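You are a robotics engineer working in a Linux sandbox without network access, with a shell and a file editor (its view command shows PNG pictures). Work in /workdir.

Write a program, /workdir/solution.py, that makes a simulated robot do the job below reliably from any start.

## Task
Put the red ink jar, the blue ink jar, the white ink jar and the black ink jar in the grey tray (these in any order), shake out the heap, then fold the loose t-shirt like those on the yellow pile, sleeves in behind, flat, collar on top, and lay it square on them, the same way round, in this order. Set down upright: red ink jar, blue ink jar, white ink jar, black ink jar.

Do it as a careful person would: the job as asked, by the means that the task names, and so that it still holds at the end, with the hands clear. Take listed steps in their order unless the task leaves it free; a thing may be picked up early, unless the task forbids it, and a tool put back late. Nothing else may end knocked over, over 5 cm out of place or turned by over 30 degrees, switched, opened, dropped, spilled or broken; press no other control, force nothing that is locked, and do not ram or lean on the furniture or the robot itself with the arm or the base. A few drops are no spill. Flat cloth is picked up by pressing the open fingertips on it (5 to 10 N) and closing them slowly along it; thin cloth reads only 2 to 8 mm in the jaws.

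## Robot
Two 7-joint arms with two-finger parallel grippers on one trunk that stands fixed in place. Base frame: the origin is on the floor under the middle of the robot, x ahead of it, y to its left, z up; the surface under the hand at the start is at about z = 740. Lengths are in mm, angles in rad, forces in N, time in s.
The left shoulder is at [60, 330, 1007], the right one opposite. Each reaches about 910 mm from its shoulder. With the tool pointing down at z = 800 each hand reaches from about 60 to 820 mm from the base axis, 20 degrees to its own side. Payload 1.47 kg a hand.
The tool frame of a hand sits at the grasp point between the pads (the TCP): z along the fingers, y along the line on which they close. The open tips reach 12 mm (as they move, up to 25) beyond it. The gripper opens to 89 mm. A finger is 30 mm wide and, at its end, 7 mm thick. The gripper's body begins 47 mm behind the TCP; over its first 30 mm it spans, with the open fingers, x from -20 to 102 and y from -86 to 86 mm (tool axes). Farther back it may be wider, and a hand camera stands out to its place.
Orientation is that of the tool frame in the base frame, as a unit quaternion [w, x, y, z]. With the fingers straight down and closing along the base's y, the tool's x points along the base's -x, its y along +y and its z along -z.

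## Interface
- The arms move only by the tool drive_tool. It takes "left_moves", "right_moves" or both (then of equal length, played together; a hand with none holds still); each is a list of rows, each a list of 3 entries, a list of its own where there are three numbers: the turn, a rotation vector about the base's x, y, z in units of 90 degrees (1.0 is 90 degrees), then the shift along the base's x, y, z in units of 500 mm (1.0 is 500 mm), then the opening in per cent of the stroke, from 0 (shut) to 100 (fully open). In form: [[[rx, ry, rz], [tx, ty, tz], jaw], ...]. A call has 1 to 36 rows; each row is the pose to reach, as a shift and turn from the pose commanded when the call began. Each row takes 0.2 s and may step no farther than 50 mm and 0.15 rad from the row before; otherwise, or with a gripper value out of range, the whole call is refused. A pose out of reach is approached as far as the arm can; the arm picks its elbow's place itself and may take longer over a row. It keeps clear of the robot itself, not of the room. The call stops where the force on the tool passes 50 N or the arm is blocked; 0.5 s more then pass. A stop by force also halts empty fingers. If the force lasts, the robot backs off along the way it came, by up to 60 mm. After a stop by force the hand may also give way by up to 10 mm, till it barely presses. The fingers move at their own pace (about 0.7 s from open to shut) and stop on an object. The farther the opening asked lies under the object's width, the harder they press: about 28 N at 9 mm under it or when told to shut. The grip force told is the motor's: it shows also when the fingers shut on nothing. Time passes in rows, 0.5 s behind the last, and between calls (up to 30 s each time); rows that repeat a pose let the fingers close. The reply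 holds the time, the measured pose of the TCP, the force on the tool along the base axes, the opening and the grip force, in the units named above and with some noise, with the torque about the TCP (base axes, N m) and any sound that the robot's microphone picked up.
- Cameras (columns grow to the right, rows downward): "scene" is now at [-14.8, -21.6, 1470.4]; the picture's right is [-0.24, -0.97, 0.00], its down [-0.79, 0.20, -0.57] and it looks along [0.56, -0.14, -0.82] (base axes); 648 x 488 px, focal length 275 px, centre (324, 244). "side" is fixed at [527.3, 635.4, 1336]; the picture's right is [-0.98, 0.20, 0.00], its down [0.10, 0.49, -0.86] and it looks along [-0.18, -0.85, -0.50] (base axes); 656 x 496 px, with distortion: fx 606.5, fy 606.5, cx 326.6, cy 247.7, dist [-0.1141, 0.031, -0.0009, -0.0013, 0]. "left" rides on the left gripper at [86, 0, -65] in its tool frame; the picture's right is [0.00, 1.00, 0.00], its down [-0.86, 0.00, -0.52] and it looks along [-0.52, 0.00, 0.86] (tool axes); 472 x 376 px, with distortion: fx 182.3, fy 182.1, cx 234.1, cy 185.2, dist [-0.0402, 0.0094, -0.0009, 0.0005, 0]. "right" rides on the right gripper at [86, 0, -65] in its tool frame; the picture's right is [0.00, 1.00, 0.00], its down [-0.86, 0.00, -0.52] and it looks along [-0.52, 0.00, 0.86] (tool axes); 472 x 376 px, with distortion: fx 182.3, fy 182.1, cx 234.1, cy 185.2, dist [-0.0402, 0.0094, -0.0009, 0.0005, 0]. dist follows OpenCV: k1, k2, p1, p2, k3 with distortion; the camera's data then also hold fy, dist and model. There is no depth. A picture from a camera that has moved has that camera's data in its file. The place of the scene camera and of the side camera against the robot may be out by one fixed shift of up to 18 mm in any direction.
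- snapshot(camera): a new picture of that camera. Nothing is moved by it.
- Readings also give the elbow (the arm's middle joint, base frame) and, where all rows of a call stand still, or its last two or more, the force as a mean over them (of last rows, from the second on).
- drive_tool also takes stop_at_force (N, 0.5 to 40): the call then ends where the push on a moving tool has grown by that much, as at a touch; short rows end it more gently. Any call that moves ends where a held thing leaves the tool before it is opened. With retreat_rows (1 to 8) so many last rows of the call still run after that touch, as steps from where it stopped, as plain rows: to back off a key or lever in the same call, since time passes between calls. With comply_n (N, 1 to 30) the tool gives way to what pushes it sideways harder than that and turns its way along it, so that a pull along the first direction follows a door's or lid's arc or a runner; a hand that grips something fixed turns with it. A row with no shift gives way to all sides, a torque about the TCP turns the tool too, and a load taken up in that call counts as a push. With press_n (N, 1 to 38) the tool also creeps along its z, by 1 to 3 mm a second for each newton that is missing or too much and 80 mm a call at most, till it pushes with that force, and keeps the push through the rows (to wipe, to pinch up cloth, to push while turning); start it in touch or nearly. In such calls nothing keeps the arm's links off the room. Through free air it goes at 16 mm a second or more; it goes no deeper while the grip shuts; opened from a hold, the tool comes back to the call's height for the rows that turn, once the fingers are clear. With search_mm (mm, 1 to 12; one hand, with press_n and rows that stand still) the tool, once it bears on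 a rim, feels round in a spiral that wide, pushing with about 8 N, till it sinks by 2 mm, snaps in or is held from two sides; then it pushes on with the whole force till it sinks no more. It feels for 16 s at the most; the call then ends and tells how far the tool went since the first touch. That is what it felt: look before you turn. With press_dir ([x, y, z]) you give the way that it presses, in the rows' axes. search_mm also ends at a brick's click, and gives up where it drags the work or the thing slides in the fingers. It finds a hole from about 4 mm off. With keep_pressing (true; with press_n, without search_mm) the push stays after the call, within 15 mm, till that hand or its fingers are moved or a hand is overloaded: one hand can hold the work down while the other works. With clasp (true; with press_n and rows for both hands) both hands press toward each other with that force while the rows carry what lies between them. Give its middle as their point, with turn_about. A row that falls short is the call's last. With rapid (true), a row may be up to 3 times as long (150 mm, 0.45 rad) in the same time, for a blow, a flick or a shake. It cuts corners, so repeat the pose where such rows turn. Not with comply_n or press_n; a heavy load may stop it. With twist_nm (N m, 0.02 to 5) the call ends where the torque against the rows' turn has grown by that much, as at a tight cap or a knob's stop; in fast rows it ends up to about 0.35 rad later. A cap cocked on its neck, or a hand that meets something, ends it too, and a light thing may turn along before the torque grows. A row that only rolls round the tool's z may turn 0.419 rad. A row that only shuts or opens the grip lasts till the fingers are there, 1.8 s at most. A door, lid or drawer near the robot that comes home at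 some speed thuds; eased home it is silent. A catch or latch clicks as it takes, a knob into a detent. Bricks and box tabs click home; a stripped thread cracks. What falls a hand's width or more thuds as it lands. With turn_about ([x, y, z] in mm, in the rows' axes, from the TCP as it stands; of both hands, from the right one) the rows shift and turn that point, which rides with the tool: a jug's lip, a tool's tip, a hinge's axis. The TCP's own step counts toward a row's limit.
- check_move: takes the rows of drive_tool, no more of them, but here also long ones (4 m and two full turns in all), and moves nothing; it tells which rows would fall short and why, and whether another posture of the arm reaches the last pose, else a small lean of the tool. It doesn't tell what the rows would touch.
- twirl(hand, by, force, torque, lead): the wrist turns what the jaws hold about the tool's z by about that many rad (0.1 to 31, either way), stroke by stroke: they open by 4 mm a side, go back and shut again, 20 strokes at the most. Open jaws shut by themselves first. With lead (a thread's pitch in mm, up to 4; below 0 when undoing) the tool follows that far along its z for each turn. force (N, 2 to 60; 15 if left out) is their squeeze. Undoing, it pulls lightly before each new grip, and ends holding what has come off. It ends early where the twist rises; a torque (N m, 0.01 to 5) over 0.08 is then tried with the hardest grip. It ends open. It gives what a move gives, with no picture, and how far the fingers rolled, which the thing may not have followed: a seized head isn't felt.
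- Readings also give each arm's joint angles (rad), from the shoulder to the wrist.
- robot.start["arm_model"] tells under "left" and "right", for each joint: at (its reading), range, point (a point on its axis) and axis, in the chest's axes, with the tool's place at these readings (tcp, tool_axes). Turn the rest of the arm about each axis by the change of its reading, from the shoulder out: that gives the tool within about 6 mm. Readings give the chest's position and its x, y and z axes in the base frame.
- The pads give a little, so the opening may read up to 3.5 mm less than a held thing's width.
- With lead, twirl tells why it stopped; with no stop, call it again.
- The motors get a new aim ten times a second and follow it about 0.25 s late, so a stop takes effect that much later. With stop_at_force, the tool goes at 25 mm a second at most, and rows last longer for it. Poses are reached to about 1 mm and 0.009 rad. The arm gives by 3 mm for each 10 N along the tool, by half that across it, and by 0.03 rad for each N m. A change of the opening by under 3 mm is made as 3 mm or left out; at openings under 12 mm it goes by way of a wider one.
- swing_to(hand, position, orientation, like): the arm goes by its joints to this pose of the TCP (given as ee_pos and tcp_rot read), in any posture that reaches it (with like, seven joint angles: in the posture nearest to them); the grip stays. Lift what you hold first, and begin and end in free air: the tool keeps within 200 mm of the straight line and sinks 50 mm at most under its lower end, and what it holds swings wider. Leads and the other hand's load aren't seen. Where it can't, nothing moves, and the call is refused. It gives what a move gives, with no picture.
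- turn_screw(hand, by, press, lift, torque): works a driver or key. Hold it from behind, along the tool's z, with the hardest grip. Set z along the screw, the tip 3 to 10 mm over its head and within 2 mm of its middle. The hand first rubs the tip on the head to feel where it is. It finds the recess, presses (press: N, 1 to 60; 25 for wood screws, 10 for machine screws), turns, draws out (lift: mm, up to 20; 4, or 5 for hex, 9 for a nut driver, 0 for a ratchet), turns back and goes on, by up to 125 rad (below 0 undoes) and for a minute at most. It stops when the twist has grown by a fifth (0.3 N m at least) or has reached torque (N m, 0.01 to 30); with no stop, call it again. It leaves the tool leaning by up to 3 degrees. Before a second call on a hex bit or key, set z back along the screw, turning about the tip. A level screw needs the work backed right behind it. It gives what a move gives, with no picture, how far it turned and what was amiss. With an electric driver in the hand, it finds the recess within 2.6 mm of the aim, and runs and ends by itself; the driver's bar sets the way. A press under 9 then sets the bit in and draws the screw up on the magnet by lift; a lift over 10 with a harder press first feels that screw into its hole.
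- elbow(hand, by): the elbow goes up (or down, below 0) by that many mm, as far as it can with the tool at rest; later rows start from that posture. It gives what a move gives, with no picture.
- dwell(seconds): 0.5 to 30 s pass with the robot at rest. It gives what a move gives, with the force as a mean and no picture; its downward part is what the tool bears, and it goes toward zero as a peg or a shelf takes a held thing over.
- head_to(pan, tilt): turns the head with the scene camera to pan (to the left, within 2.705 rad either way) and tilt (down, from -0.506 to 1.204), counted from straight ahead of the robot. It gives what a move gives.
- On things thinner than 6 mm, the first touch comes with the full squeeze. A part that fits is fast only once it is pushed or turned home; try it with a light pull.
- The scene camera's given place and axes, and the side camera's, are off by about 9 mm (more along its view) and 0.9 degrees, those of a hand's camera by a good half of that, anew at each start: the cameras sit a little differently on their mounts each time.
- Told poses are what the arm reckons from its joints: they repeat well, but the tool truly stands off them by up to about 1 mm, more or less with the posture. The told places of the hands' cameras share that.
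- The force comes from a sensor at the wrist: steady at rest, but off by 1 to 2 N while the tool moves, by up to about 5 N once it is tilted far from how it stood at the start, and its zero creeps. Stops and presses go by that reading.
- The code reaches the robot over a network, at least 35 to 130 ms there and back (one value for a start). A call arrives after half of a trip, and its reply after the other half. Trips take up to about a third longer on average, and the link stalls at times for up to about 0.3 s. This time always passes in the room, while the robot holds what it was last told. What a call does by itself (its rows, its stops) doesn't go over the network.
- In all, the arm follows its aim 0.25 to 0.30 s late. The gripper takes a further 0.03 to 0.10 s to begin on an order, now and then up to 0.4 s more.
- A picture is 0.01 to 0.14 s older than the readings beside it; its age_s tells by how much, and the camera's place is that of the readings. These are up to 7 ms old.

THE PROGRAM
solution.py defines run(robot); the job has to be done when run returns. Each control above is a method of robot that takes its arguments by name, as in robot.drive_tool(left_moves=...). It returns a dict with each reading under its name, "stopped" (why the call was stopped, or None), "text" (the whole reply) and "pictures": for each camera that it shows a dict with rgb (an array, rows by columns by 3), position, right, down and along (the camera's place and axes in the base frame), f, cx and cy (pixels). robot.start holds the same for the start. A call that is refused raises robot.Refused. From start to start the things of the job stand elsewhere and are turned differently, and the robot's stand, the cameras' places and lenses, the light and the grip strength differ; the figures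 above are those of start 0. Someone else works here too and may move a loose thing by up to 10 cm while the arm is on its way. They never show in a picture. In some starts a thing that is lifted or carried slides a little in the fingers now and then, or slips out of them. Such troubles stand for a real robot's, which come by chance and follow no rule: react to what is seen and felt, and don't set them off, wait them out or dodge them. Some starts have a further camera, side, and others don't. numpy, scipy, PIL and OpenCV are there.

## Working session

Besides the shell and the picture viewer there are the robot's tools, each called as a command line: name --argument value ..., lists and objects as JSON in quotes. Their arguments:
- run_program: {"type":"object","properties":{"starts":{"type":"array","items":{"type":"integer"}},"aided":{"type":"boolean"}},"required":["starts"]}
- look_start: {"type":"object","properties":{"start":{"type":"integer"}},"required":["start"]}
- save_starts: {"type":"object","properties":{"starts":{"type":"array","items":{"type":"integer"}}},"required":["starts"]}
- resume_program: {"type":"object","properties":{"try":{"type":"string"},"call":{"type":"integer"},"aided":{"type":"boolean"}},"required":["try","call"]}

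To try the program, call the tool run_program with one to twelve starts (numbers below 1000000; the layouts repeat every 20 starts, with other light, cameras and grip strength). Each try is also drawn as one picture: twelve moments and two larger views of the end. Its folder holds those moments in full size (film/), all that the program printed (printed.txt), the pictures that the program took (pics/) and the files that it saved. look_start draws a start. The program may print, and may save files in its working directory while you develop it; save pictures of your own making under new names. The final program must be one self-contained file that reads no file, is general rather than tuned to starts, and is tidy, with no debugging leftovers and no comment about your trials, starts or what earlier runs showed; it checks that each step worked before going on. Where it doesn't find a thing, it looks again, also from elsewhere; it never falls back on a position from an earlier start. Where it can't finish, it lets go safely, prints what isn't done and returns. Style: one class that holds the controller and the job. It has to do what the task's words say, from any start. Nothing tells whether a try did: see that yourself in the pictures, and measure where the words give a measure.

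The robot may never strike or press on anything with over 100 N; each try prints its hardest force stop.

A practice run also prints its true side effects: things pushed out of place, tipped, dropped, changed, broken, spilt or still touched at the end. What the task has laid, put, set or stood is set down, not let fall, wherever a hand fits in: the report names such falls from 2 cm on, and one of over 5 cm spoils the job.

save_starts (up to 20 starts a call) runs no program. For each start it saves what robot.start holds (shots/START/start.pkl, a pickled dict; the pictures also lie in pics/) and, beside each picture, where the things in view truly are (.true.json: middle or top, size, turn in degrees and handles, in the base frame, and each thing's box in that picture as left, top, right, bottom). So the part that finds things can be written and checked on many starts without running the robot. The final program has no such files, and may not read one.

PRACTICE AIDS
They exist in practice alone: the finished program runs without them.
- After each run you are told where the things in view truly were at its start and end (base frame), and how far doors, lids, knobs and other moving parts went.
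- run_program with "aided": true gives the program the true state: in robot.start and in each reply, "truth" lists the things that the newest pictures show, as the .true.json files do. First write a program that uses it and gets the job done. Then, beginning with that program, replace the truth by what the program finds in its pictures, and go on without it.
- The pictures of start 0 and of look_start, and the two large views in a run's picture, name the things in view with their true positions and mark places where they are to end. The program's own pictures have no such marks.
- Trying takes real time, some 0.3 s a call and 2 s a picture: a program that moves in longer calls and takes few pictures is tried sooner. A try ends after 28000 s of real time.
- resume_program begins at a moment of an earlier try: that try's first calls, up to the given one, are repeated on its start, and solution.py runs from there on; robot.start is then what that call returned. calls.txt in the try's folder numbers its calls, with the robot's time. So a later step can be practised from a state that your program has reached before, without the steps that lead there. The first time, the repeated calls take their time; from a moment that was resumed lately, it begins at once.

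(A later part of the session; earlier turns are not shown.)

```bash
cd /workdir && ls && wc -l src/*.py dev/x.py dev/hook.py dev/params.py && cat dev/build.sh && cat src/a_head.py
```

```text
__pycache__
dev
old
pics
runs
shots
solution.py
src
start0
  246 src/a_head.py
  186 src/b_vision.py
  163 src/c_jars.py
   71 src/d_pile.py
  298 src/e_shake.py
  180 src/f_fold.py
   62 dev/x.py
  129 dev/hook.py
    2 dev/params.py
 1337 total
cd /workdir; cat src/[a-f]_*.py dev/x.py dev/params.py dev/hook.py > solution.py; python -m py_compile solution.py
"""Put four ink jars in the tray, shake out a t-shirt, fold it and lay it on the pile.

Lengths are in mm and angles in degrees, in the robot's base frame.  A pose is the
array [x, y, z, yaw, lean_x, lean_y, jaw]: the TCP, the turn about the vertical (at 180
the fingers close along y and the camera is on the far side), how far the fingers lean
from straight down toward +x and +y, and the opening.
"""
import cv2
import numpy as np
from scipy.optimize import least_squares
from scipy.spatial.transform import Rotation

STEPS = ("put the ink jars in the tray", "shake out the heap", "fold the t-shirt", "lay it square on the pile")

HANDS = ("left", "right")
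SIDE = {"left": 1, "right": -1}
TABLE_GUESS = 740.0
JAW_OPEN = 89.0
FAST = 140.0
CLEAR = 135.0
PIXEL = 1.5
SHOULDER = (60.0, 330.0, 1007.0)
TIP_TO_WRIST = 272.0
WRIST_OFFSET = 76.0
REACH = 632.0

JAR_COLOURS = ("red", "blue", "white", "black")
JAR_RADIUS = 21.0
LID_HEIGHT = 60.0
TRAY_HALF = 75.0
TRAY_FLOOR = 13.0
TRAY_RIM = 34.0
SLOT_OFFSET = 35.0

HEM_WIDTH = 318.0
SHIRT_LENGTH = (414.0, 450.0)
SLEEVE_SEAM = (178.0, 322.0)
BITE = 18.0
END_BITE = 38.0


class Job:
    """The controller of both arms, the perception and the steps of the job."""

    def __init__(self, robot):
        self.robot = robot
        self.state = dict(robot.start)
        self.aim = {hand: self.measured(hand, 0.0, JAW_OPEN) for hand in HANDS}
        self.table = dict.fromkeys(HANDS, TABLE_GUESS)
        self.mount = {hand: np.zeros(6) for hand in HANDS}
        self.grey = {}
        self.grip_yaw = dict.fromkeys(HANDS, 180.0)
        self.pile = None
        self.lane = None
        self.lane_edges = None
        self.tray_side = np.zeros((0, 2))
        self.done = 0

    # ------------------------------------------------------------------ geometry

    @staticmethod
    def unit(vector):
        return np.asarray(vector, float) / np.linalg.norm(vector)

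    @staticmethod
    def heading(angle):
        return np.array([np.cos(np.radians(angle)), np.sin(np.radians(angle))])

    @staticmethod
    def bearing(vector):
        return np.degrees(np.arctan2(vector[1], vector[0]))

    @staticmethod
    def left_of(vector):
        return np.array([-vector[1], vector[0]])

    @staticmethod
    def orientation(yaw, lean_x, lean_y):
        lean = Rotation.from_rotvec([lean_y, -lean_x, 0], degrees=True)
        return lean * Rotation.from_euler("yz", [180, yaw], degrees=True)

    @staticmethod
    def tip_length(jaw):
        """How far the fingertips reach beyond the TCP at an opening."""
        return np.interp(jaw, [0, 15, 30, 45, 60, 75, 89], [25.2, 25.7, 25.4, 24.1, 21.4, 17.6, 12.7])

    def yaw_along(self, direction, near):
        """The yaw nearest to `near` at which the fingers close along a direction."""
        return near + (self.bearing(direction) - near + 180) % 180 - 90

    @staticmethod
    def pose(x, y, z, yaw=180.0, lean=(0, 0), jaw=0.0):
        return np.array([x, y, z, yaw, *lean, jaw], float)

    def tips_at(self, hand, xy, height, yaw, lean=(0, 0), jaw=0.0):
        """The pose with the fingertips over xy and their lowest corner at a height over the table."""
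        axes = self.orientation(yaw, *lean).as_matrix()
        reach = axes[:, 2] * self.tip_length(jaw)
        corner = abs(axes[2, 0]) * 13 + abs(axes[2, 1]) * (jaw / 2 + 5)
        return self.pose(*(xy - reach[:2]), self.table[hand] + height + corner - reach[2], yaw, lean, jaw)

    def tips(self, hand):
        """Where a hand's fingertips are: their xy, and their lowest corner's height over the table."""
        aim = self.aim[hand]
        offset = aim[:3] - self.tips_at(hand, np.zeros(2), 0, aim[3], aim[4:6], aim[6])[:3]
        return offset[:2], offset[2]

    @staticmethod
    def shoulder(hand):
        return np.multiply(SHOULDER, [1, SIDE[hand], 1])

    def reaches(self, hand, xy, height, lean):
        """Whether an arm is long enough to put its fingertips at a place with a lean."""
        fingers = self.orientation(0, *lean).apply([0, 0, 1])
        wrist = np.array([*xy, self.table[hand] + height]) - TIP_TO_WRIST * fingers - self.shoulder(hand)
        return np.hypot(wrist @ fingers, np.linalg.norm(np.cross(wrist, fingers)) - WRIST_OFFSET) < REACH

    def reach_lean(self, hand, xy, height=0.0, lean=(0, 0), line=None, most=50):
        """A lean, added to as far as the arm needs it to reach a place: along a line, or away from the shoulder."""
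        offset = xy - self.shoulder(hand)[:2]
        line = self.unit(offset) if line is None else line * np.sign(line @ offset)
        leans = [lean + line * more for more in range(most + 1)]
        return next((each for each in leans if self.reaches(hand, xy, height, each)), leans[-1])

    def shifted(self, hand, dx=0.0, dy=0.0, dz=0.0, jaw=None):
        pose = self.aim[hand] + [dx, dy, dz, 0, 0, 0, 0]
        if jaw is not None:
            pose[6] = jaw
        return pose

    # -------------------------------------------------------------------- motion

    def measured(self, hand, near_yaw, jaw):
        w, x, y, z = self.state[f"{hand}_tcp_rot"]
        turn = Rotation.from_quat([x, y, z, w])
        fingers = turn.apply([0, 0, 1])
        level = max(np.hypot(*fingers[:2]), 1e-9)
        lean = fingers[:2] / level * np.degrees(np.arctan2(level, -fingers[2]))
        yaw = -(self.orientation(0, *lean).inv() * turn).as_rotvec(degrees=True)[2]
        return self.pose(*self.state[f"{hand}_ee_pos"], near_yaw + (yaw - near_yaw + 180) % 360 - 180, lean, jaw)

    def move(self, paths, step=45.0, **options):
        """Drive the hands together through their lists of poses; True if they got to the end."""
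        rapid = step > 50
        turn_step = 22.0 if rapid else 7.5
        tracks = {hand: [self.aim[hand]] for hand in paths}
        for goals in zip(*paths.values()):
            legs = {hand: goal - tracks[hand][-1] for hand, goal in zip(paths, goals)}
            rows = max(max(np.linalg.norm(leg[:3]) / step, np.linalg.norm(leg[3:6]) / turn_step)
                       for leg in legs.values())
            rows = max(1, int(np.ceil(rows - 1e-6)))
            for hand, leg in legs.items():
                tracks[hand] += list(tracks[hand][-1] + np.outer(np.arange(1, rows + 1) / rows, leg))
        if rapid:
            options["rapid"] = True
        length = len(next(iter(tracks.values())))
        return all(self.play({hand: track[first:first + 36] for hand, track in tracks.items()}, options)
                   for first in range(1, length, 36))

    def play(self, tracks, options):
        moves = {}
        for hand, track in tracks.items():
            undo = self.orientation(*self.aim[hand][3:6]).inv()
            moves[f"{hand}_moves"] = [[((self.orientation(*pose[3:6]) * undo).as_rotvec() / (np.pi / 2)).tolist(),
                                       ((pose[:3] - self.aim[hand][:3]) / 500).tolist(),
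                                       float(np.clip(100 * pose[6] / JAW_OPEN, 0, 100))] for pose in track]
        self.state.update(self.robot.drive_tool(**moves, **options))
        now = {hand: self.measured(hand, (self.aim[hand][3] + track[-1][3]) / 2, track[-1][6])
               for hand, track in tracks.items()}
        arrived = not self.state["stopped"] and all(
            np.linalg.norm(now[hand][:3] - track[-1][:3]) < 13 and np.linalg.norm(now[hand][3:6] - track[-1][3:6]) < 6
            for hand, track in tracks.items())
        for hand, track in tracks.items():
            self.aim[hand] = track[-1].copy() if arrived else now[hand]
        return arrived

    def opening(self, hand):
        return self.state[f"{hand}_opening"]

    def raise_elbows(self):
        """Bring an elbow that has wandered to a side back up, where it is clear of the wall and the other arm."""
        for hand in HANDS:
            aside = self.left_of(self.unit(self.aim[hand][:2] - self.shoulder(hand)[:2]))
            if abs((self.state[f"{hand}_elbow"] - self.shoulder(hand))[:2] @ aside) > 60:
                self.state.update(self.robot.elbow(hand=hand, by=200))

    def rest_pose(self, hand):
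        return self.pose(470, 45 + SIDE[hand] * 295, self.table[hand] + 260, jaw=self.aim[hand][6])

    def raised(self, hand, height):
        """The pose that has a hand's fingertips straight above where they are, at least at a height."""
        xy, now = self.tips(hand)
        aim, height = self.aim[hand], max(height, now)
        return self.tips_at(hand, xy, height, aim[3], self.reach_lean(hand, xy, height, aim[4:6]), aim[6])

    def posture(self, hand, goal):
        """Joint angles for a pose.  The upper arm points at a far hand; for a near hand, which puts the elbow
        behind the shoulder, it stays straight ahead, so that the elbow does not swing out to the wall."""
        model = self.robot.start["arm_model"][hand]
        offset = goal[:2] - self.shoulder(hand)[:2]
        turn = -SIDE[hand] * np.radians(self.bearing(offset))
        first = np.interp(np.linalg.norm(offset), [400, 520], [min(turn, 0.08), turn])

        def misfit(angles):
            arm, shift = Rotation.identity(), np.array(self.state["chest position"], float)
            for axis, point, change in zip(model["axis"], model["point"], np.r_[first, angles] - model["at"]):
                joint = Rotation.from_rotvec(self.unit(axis) * change)
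                arm, shift = arm * joint, shift + arm.apply(point - joint.apply(point))
            tool = arm * Rotation.from_matrix(np.transpose(model["tool_axes"]))
            return np.r_[(shift + arm.apply(model["tcp"]) - goal[:3]) / 300,
                         (tool * self.orientation(*goal[3:6]).inv()).as_rotvec()]

        guess = [0, turn - first, 2, 0, 1.2, turn + SIDE[hand] * np.radians(goal[3] - 180)]
        return [float(angle) for angle in (first, *least_squares(misfit, guess).x)]

    def swing(self, hand, goal):
        """Take an arm by its joints to a pose."""
        try:
            self.state.update(self.robot.swing_to(hand=hand, position=goal[:3].tolist(), like=self.posture(hand, goal),
                                                  orientation=np.roll(self.orientation(*goal[3:6]).as_quat(), 1).tolist()))
        except self.robot.Refused:
            return
        now = self.measured(hand, goal[3], self.aim[hand][6])
        self.aim[hand] = np.r_[goal[:6], now[6]] if np.linalg.norm(now[:6] - goal[:6]) < 3 else now

    def travel(self, **goals):
        """Take the hands up clear of the things on the table, and then to their goals or else to rest."""
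        goals = {hand: goals.get(hand, self.rest_pose(hand)) for hand in sorted(HANDS, key=lambda hand: hand in goals)}
        if min(self.tips(hand)[1] for hand in HANDS) < CLEAR - 10:
            self.move({hand: [self.raised(hand, CLEAR)] for hand in HANDS}, FAST)
        for hand, goal in goals.items():
            above = goal + [0, 0, max(0, self.table[hand] + CLEAR + 25 - goal[2]), 0, 0, 0, 0]
            if np.linalg.norm(above[:6] - self.aim[hand][:6]) > 5:
                self.swing(hand, above)
        return self.move({hand: [goal, goal] for hand, goal in goals.items()})

    def touch(self, hand, xy, expected):
        """Feel with the shut fingers for a surface at about a height over the table; its z, or None."""
        if not self.travel(**{hand: self.tips_at(hand, xy, max(expected + 60, 100), 180)}):
            return None
        self.move({hand: [self.tips_at(hand, xy, expected + 22, 180)]}, 20)
        touched = not self.move({hand: [self.shifted(hand, dz=-45)]}, 3, stop_at_force=3)
        z = self.aim[hand][2] - self.tip_length(0) + 0.1 * self.state[f"{hand}_ft_force"][2]
        self.move({hand: [self.shifted(hand, dz=40)]})
        return z if touched else None
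```

```bash
cd /workdir && cat src/e_shake.py
```

```text
    # --------------------------------------------------------- handling of cloth

    def holds_cloth(self, hands):
        return all(self.aim[hand][6] < 0.1 and self.opening(hand) > 0.6 for hand in hands)

    def pinch(self, grasps, jaw=36.0, height=0.0, over=70.0):
        """Press the open fingertips on cloth and close them.  A grasp is the spot where they meet,
        the yaw, the lean, and the side from which one finger sweeps in while the other stays."""
        approach, close = {}, {}
        for hand, (spot, yaw, lean, sweep) in grasps.items():
            start = spot + sweep * jaw / 2
            approach[hand] = [self.tips_at(hand, start, z, yaw, lean, jaw) for z in (over, height + 14)]
            close[hand] = ([self.tips_at(hand, start, z, yaw, lean, jaw) for z in (height + 7, height, height)]
                           + [self.tips_at(hand, spot, height, yaw, lean)] * 3)
        if self.move(approach, FAST) and self.move(close) and self.holds_cloth(grasps):
            return True
        self.let_go(dict.fromkeys(grasps, np.zeros(2)))
        return False

    def edge_grasp(self, hand, edge, outward, near_yaw, bite=BITE, lean=(0, 0)):
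        lean = self.reach_lean(hand, edge, lean=lean, line=self.left_of(outward), most=32)
        return edge - outward * bite, self.yaw_along(outward, near_yaw), lean, outward

    def in_reach(self, grasps, margin):
        """Whether each hand gets to its grasp and a margin farther out."""
        return all(self.reaches(hand, spot + outward * margin, 0, lean) for hand, (spot, _, lean, outward) in grasps.items())

    def let_go(self, ways, jaw=30.0, back=10.0):
        """Open the fingers and draw each hand away to the side on which the cloth's edge is to fall."""
        paths = {}
        for hand, way in ways.items():
            xy, height = self.tips(hand)
            stages = [(xy + way * (jaw / 2 + away), height + rise) for away, rise in ((0, 1), (0, 1), (back, 22), (back, 65))]
            paths[hand] = [self.tips_at(hand, *stage, self.aim[hand][3], self.reach_lean(hand, *stage, self.aim[hand][4:6]), jaw)
                           for stage in stages]
        self.move(paths)

    def take_edge(self, grasps, turn, **options):
        """Pinch both ends of an edge that is turned by an angle from lying across the lane."""
        self.grip_yaw = {hand: grasp[1] - turn for hand, grasp in grasps.items()}
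        return self.pinch(grasps, **options)

    def set_down(self):
        """After a mishap: lower what the hands still hold onto the lane and let go of it."""
        self.raise_elbows()
        holders = [hand for hand in HANDS if self.holds_cloth([hand])]
        if len(holders) == 1:
            hand = holders[0]
            xy = np.array([540, self.lane - SIDE[hand] * 30])
            self.travel(**{hand: self.tips_at(hand, xy, max(self.tips(hand)[1], 100), self.aim[hand][3])})
            self.move({hand: [self.tips_at(hand, xy, 25, self.aim[hand][3])]})
        elif holders:
            half = min(np.linalg.norm(self.tips("left")[0] - self.tips("right")[0]) / 2, 170)
            self.sweep([self.holding((520, self.lane), height, half) for height in (max(self.tips("left")[1], 100), 25)])
        self.let_go(dict.fromkeys(holders or HANDS, np.zeros(2)))

    def holding(self, middle, height, half, turn=0.0, lean=0.0):
        """Poses of both hands on an edge that is turned by an angle from lying across the lane."""
        poses = {}
        for hand in HANDS:
            xy = np.array(middle) + SIDE[hand] * half * self.heading(90 + turn)
            tilt = self.reach_lean(hand, xy, height, lean * self.heading(turn))
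            poses[hand] = self.tips_at(hand, xy, height, self.grip_yaw[hand] + turn, tilt)
        return poses

    def sweep(self, stages, step=45.0):
        """Take both hands through their stages; True if they got through and still hold the cloth."""
        return self.move({hand: [stage[hand] for stage in stages] for hand in HANDS}, step) and self.holds_cloth(HANDS)

    def look_at_shirt(self, z=3.0):
        """The loose shirt as seen from above, or None."""
        for offset in ((0, 0), (-70, 0), (70, -60), (20, 110)):
            spot = np.array([550, self.lane]) + offset
            picture = self.look_from("left", self.viewpoint("left", spot, 530, lean=(11, 0)))
            pieces = self.cloth_pieces(picture, self.table["left"] + z, spot, 420, self.pile_footprint(12))
            if pieces and not pieces[0]["cut"]:
                return pieces[0]
        return None

    # --------------------------------------------------------------- shaking out

    def corners(self, outline):
        """Indices of the convex corners of an outline that runs counter-clockwise."""
        before = np.roll(outline, 24, 0) - outline
        after = np.roll(outline, -24, 0) - outline
        angle = (self.bearing(before.T) - self.bearing(after.T)) % 360
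        sharpest = np.min([np.roll(angle, shift) for shift in range(-14, 15)], 0)
        return np.flatnonzero((angle == sharpest) & (angle < 130))

    @staticmethod
    def stitching(shirt, edge, inward):
        """How much darker than the cloth on both its sides a line is that runs 9 to 15 mm inside an edge."""
        shade, origin = shirt["shade"]
        cells = (edge[:, None] + np.arange(3, 22)[:, None] * inward - origin) / PIXEL
        rows = cv2.remap(shade, np.float32(cells), None, cv2.INTER_LINEAR)
        means = np.array([part.mean(0) for part in np.array_split(rows, 4)])
        return np.median((np.minimum(means[:, :7], means[:, 12:]) - means[:, 6:13]).max(1))

    def find_hem(self, shirt):
        """The hem's two corners, counter-clockwise: a straight edge between square corners that has the hem's
        full width, or most of it and its stitching.  None if it does not show."""
        outline = shirt["outline"]
        corners = self.corners(outline)
        best, hem = np.inf, None
        for first in corners:
            rolled = np.roll(outline, -first, 0)
            for last in (corners - first) % len(outline):
                width = np.linalg.norm(rolled[last] - rolled[0])
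                if not HEM_WIDTH - 80 < width < HEM_WIDTH + 20:
                    continue
                inward = self.left_of(rolled[last] - rolled[0]) / width
                bow = np.abs((rolled[:last] - rolled[0]) @ inward).max()
                up_first, up_last = rolled[-40], rolled[(last + 40) % len(rolled)]
                skew = max(np.degrees(np.arccos(np.clip(self.unit(side) @ inward, -1, 1)))
                           for side in (up_first - rolled[0], up_last - rolled[last]))
                flaw = max(bow / 28, skew / 35, (HEM_WIDTH - width) / 38,
                           abs(np.linalg.norm(up_last - up_first) - HEM_WIDTH + 9) / 40)
                stitched = bow < 32 and skew < 45 and self.stitching(shirt, rolled[last // 8:last * 7 // 8], inward) > 0.03
                if (stitched or flaw < 1) and flaw - 5 * stitched < best:
                    best, hem = flaw - 5 * stitched, (rolled[0], rolled[last])
        return hem

    def shirt_frame(self, origin, along, **sizes):
        """A shirt's frame: the hem's middle, the way to the collar, and the way across toward the robot's left."""
        along = self.unit(along)
        return dict(sizes, origin=origin, along=along, across=self.left_of(along) * np.sign(along[0]))

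    def flat_frame(self, shirt, hem):
        """The frame of a shirt that lies open along the lane, face down and its collar near, with its half width
        and its length; else None."""
        frame = self.shirt_frame(np.mean(hem, 0), self.left_of(hem[1] - hem[0]))
        stations, low, high = self.profile(shirt["outline"], frame["origin"], frame["along"], frame["across"], 15, 200)
        if len(stations) < 35 or self.shows_print(shirt) or frame["along"][0] > -0.97 or abs(frame["origin"][1] - self.lane) > 25:
            return None
        slope, offset = self.fit_line(stations, (low + high) / 2)
        frame = self.shirt_frame(self.place(frame, offset, 0), frame["along"] + slope * frame["across"],
                                 half=np.median(high - low) / 2)
        frame["length"] = ((shirt["outline"] - frame["origin"]) @ frame["along"]).max()
        _, low, high = self.profile(shirt["outline"], frame["origin"], frame["along"], frame["across"], 15, frame["length"] - 80)
        whole = min(-low.max(), high.min()) > frame["half"] - 16 and 2 * frame["half"] > HEM_WIDTH - 8
        return frame if whole and SHIRT_LENGTH[0] < frame["length"] < SHIRT_LENGTH[1] else None

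    def end_grasps(self, ends):
        """Grasps at two ends of the shirt, the left one first, and the turn of the line between them."""
        line = self.unit(ends[0] - ends[1])
        turn = (self.bearing(line) + 90) % 360 - 180
        return {hand: self.edge_grasp(hand, end, SIDE[hand] * line, 180 + turn, END_BITE) for hand, end in zip(HANDS, ends)}, turn

    def best_ends(self, points, scores):
        """Of all pairs of points, the best scored one that lies in the lane and that the hands reach."""
        inside = np.abs(points[:, 1] - self.lane) < np.ptp(self.lane_edges) / 2 - 25
        bearings = self.bearing(points.T)
        scores = scores * (inside[:, None] & inside & (bearings[:, None] > bearings))
        for pair in np.argsort(-scores, axis=None)[:(scores > 0).sum()]:
            ends = points[list(np.unravel_index(pair, scores.shape))]
            if self.in_reach(self.end_grasps(ends)[0], END_BITE + 10):
                return ends
        return None

    def far_ends(self, points, across=False):
        """The two points of an outline that lie farthest apart; or, with `across`, the point that lies farthest
        from the line between those and the one of them that is farther from it."""
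        points = points[::4]
        spans = np.linalg.norm(points[:, None] - points, axis=-1)
        ends = self.best_ends(points, spans)
        if ends is None or not across:
            return ends
        third = points[np.abs((points - ends[0]) @ self.left_of(ends[1] - ends[0])).argmax()]
        wanted = sorted([third, max(ends, key=lambda end: np.linalg.norm(end - third))], key=lambda xy: -self.bearing(xy))
        left, right = (np.linalg.norm(points - xy, axis=1) for xy in wanted)
        return self.best_ends(points, (spans > 200) / (1 + left[:, None] + right))

    def sleeve_ends(self, shirt, hem):
        """The two points of the shirt's upper half that lie farthest to its sides."""
        line, points = self.unit(hem[1] - hem[0]), shirt["outline"][::4]
        points = points[(points - hem[0]) @ self.left_of(line) > 200]
        return self.best_ends(points, np.abs((points[:, None] - points) @ line))

    def print_side(self, shirt, left):
        """1 if the print shows with its red sail toward `left`, -1 if the other way round, 0 if it does not show."""
        return self.shows_print(shirt) and np.sign((shirt["red"].mean(0) - shirt["blue"].mean(0)) @ left)

    def red_side(self, shirt, hem):
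        """The way to the shirt's side that has the red sail; where no print shows, it is taken to lie face down."""
        line = self.unit(hem[0] - hem[1])
        return line if self.print_side(shirt, line) > 0 else -line

    def stretch_by_ends(self, ends):
        """Take two ends of the shirt, lift them and draw them apart till it is taut; returns half the span."""
        grasps, turn = self.end_grasps(ends)
        if not self.take_edge(grasps, turn, jaw=END_BITE + 7, height=3, over=130):
            return None
        middle, half = np.mean(ends, 0), max(np.linalg.norm(ends[0] - ends[1]) / 2 - END_BITE, 110)
        if self.sweep([self.holding(middle + ([520, self.lane] - middle) * part, 280 * part ** 0.5, half, turn * (1 - part))
                       for part in (0.25, 0.5, 0.75, 1)], 80):
            self.raise_elbows()
            self.move({hand: [self.shifted(hand, dy=SIDE[hand] * (270 - half))] for hand in HANDS}, 3, stop_at_force=2.5)
            if self.holds_cloth(HANDS):
                return (self.tips("left")[0][1] - self.tips("right")[0][1]) / 2 - 5
        self.set_down()
        return None

    def spread_by_ends(self, ends, red_side=np.zeros(2)):
        """Stretch and shake the shirt between two of its ends and lay it on its face: along the lane if the head's
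        camera sees it facing the robot, else across it, so that the hem can be taken with the other hands."""
        half = None if ends is None else self.stretch_by_ends(ends)
        if half is None:
            return False
        pieces = self.cloth_pieces(self.snapshot("scene"), self.table["left"] + 220, (520, self.lane), 170)
        facing = (bool(pieces) and self.print_side(pieces[0], [0, 1])) or red_side @ (ends[0] - ends[1])
        self.log('  facing', facing, round(half))
        if facing >= 0:
            turn, first, last = 0, np.array([730, self.lane]), np.array([390, self.lane])
        else:
            turn, last = 90, np.array([510, max(self.lane - 110, -45)])
            first = last + [0, 170]
        middle, slack = np.array([520, self.lane]), 20 * turn / 90
        stages = [self.holding(middle, height, half) for height in (430, 430, 370, 430, 430)]
        stages += [self.holding(middle + (first - middle) * part, 430, half - slack * part, turn * part)
                   for part in (0.2, 0.4, 0.6, 0.8, 1, 1, 1)]
        stages += [self.holding(first + (last - first) * part, 430 - 420 * part, half - max(slack, 20 * part), turn)
                   for part in np.arange(1, 12) / 11]
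        if not self.sweep(stages, 80):
            self.set_down()
            return False
        self.let_go({hand: SIDE[hand] * self.heading(turn + 90) for hand in HANDS}, back=0)
        return True

    def lay_out_by_hem(self, hem, red_side):
        """Hang the shirt from the corners of its hem, shake it, and draw it out along the lane.  It comes to lie
        face down if the left hand can take its red side without crossing the right one."""
        corners = sorted(hem, key=lambda corner: -corner @ red_side)
        if self.bearing(corners[0]) < self.bearing(corners[1]) - 3:
            corners.reverse()
        line, outward, inset = self.unit(corners[0] - corners[1]), self.left_of(self.unit(hem[0] - hem[1])), 14
        turn = (self.bearing(line) + 90) % 360 - 180
        grasps = {hand: self.edge_grasp(hand, corner - SIDE[hand] * line * inset, outward, (90 if turn > 25 else 270) + turn)
                  for hand, corner in zip(HANDS, corners)}
        if not (self.in_reach(grasps, 0) and self.take_edge(grasps, turn)):
            return False
        middle, half = np.mean(corners, 0), np.linalg.norm(corners[0] - corners[1]) / 2 - inset + 1
        lifted = self.sweep([self.holding(middle + ([540, self.lane] - middle) * part, 5 + 260 * part, half, turn * (1 - part))
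                             for part in (0.25, 0.5, 0.75, 1)], 90)
        self.raise_elbows()
        stations = [(400, 465), (400, 425), (400, 465), (400, 465), (377, 455), (353, 445), (330, 435), (330, 435),
                    (340, 417), (350, 400), (385, 372)]
        stations += [(420 + 270 * i / 7, 345 - 295 * i / 7) for i in range(8)] + [(712, 28), (733, 7)]
        if not (lifted and self.sweep([self.holding((x, self.lane), height, half, lean=10) for x, height in stations], 90)):
            self.set_down()
            return False
        self.let_go(dict.fromkeys(HANDS, np.array([1.0, 0.0])))
        return True

    def draw_out(self, spot, height=0.0):
        """Lift the shirt with the left hand from a spot at a height, and lay it in a line across the lane."""
        def over(xy, height):
            return self.tips_at("left", xy, height, 180, self.reach_lean("left", xy, height), self.aim["left"][6])

        self.travel(left=over(spot, height + 140))
        if not self.pinch({"left": (spot, 180, self.reach_lean("left", spot, line=np.array([1, 0])), np.zeros(2))},
                          jaw=50, height=height + 3, over=height + 110):
            return False
        first, last = np.array([520, self.lane - 100]), np.array([520, self.lane + 170])
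        path = [over(spot, 250), over(first, 440), over(first, 380), over(first, 440), over(first, 440)]
        drawn = self.move({"left": path + [over(first + (last - first) * part, 440 - 425 * part) for part in (0.3, 0.6, 1)]})
        if not (drawn and self.holds_cloth(["left"])):
            self.set_down()
            return False
        self.let_go({"left": np.array([0.0, 1.0])}, 50, back=0)
        return True

    def shake_out(self):
        """Spread the heap by its ends till the hem shows, and then hang it from the hem and from the sleeves in turn,
        till it lies open.  What fails twice is followed by a pull with one hand.  Returns the shirt and its frame, or None."""
        spreads, failures, hung = 0, 0, False
        for _ in range(20):
            shirt = self.look_at_shirt()
            if shirt is None:
                return None
            hem = self.find_hem(shirt)
            frame = hung and hem and self.flat_frame(shirt, hem)
            if frame:
                return shirt, frame
            self.log('  ACT', 'draw' if failures > 1 else 'ends%d' % (spreads % 2) if hem is None else 'sleeves' if hung else 'hem')
            if failures > 1:
                goal = np.array([500, self.lane + 60]) + 150 * self.heading(100 * failures)
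                edge = shirt["outline"][np.linalg.norm(shirt["outline"] - goal, axis=1).argmin()]
                worked, hung, spreads = self.draw_out(edge + 15 * self.unit(shirt["centre"] - edge)), False, 0
            elif hem is None:
                worked, hung = self.spread_by_ends(self.far_ends(shirt["outline"], across=spreads % 2)), False
                spreads += worked
            elif hung:
                worked = self.spread_by_ends(self.sleeve_ends(shirt, hem), self.red_side(shirt, hem))
                hung = not worked
            else:
                worked = hung = self.lay_out_by_hem(hem, self.red_side(shirt, hem))
            failures = 0 if worked else failures + 1
        return None
```

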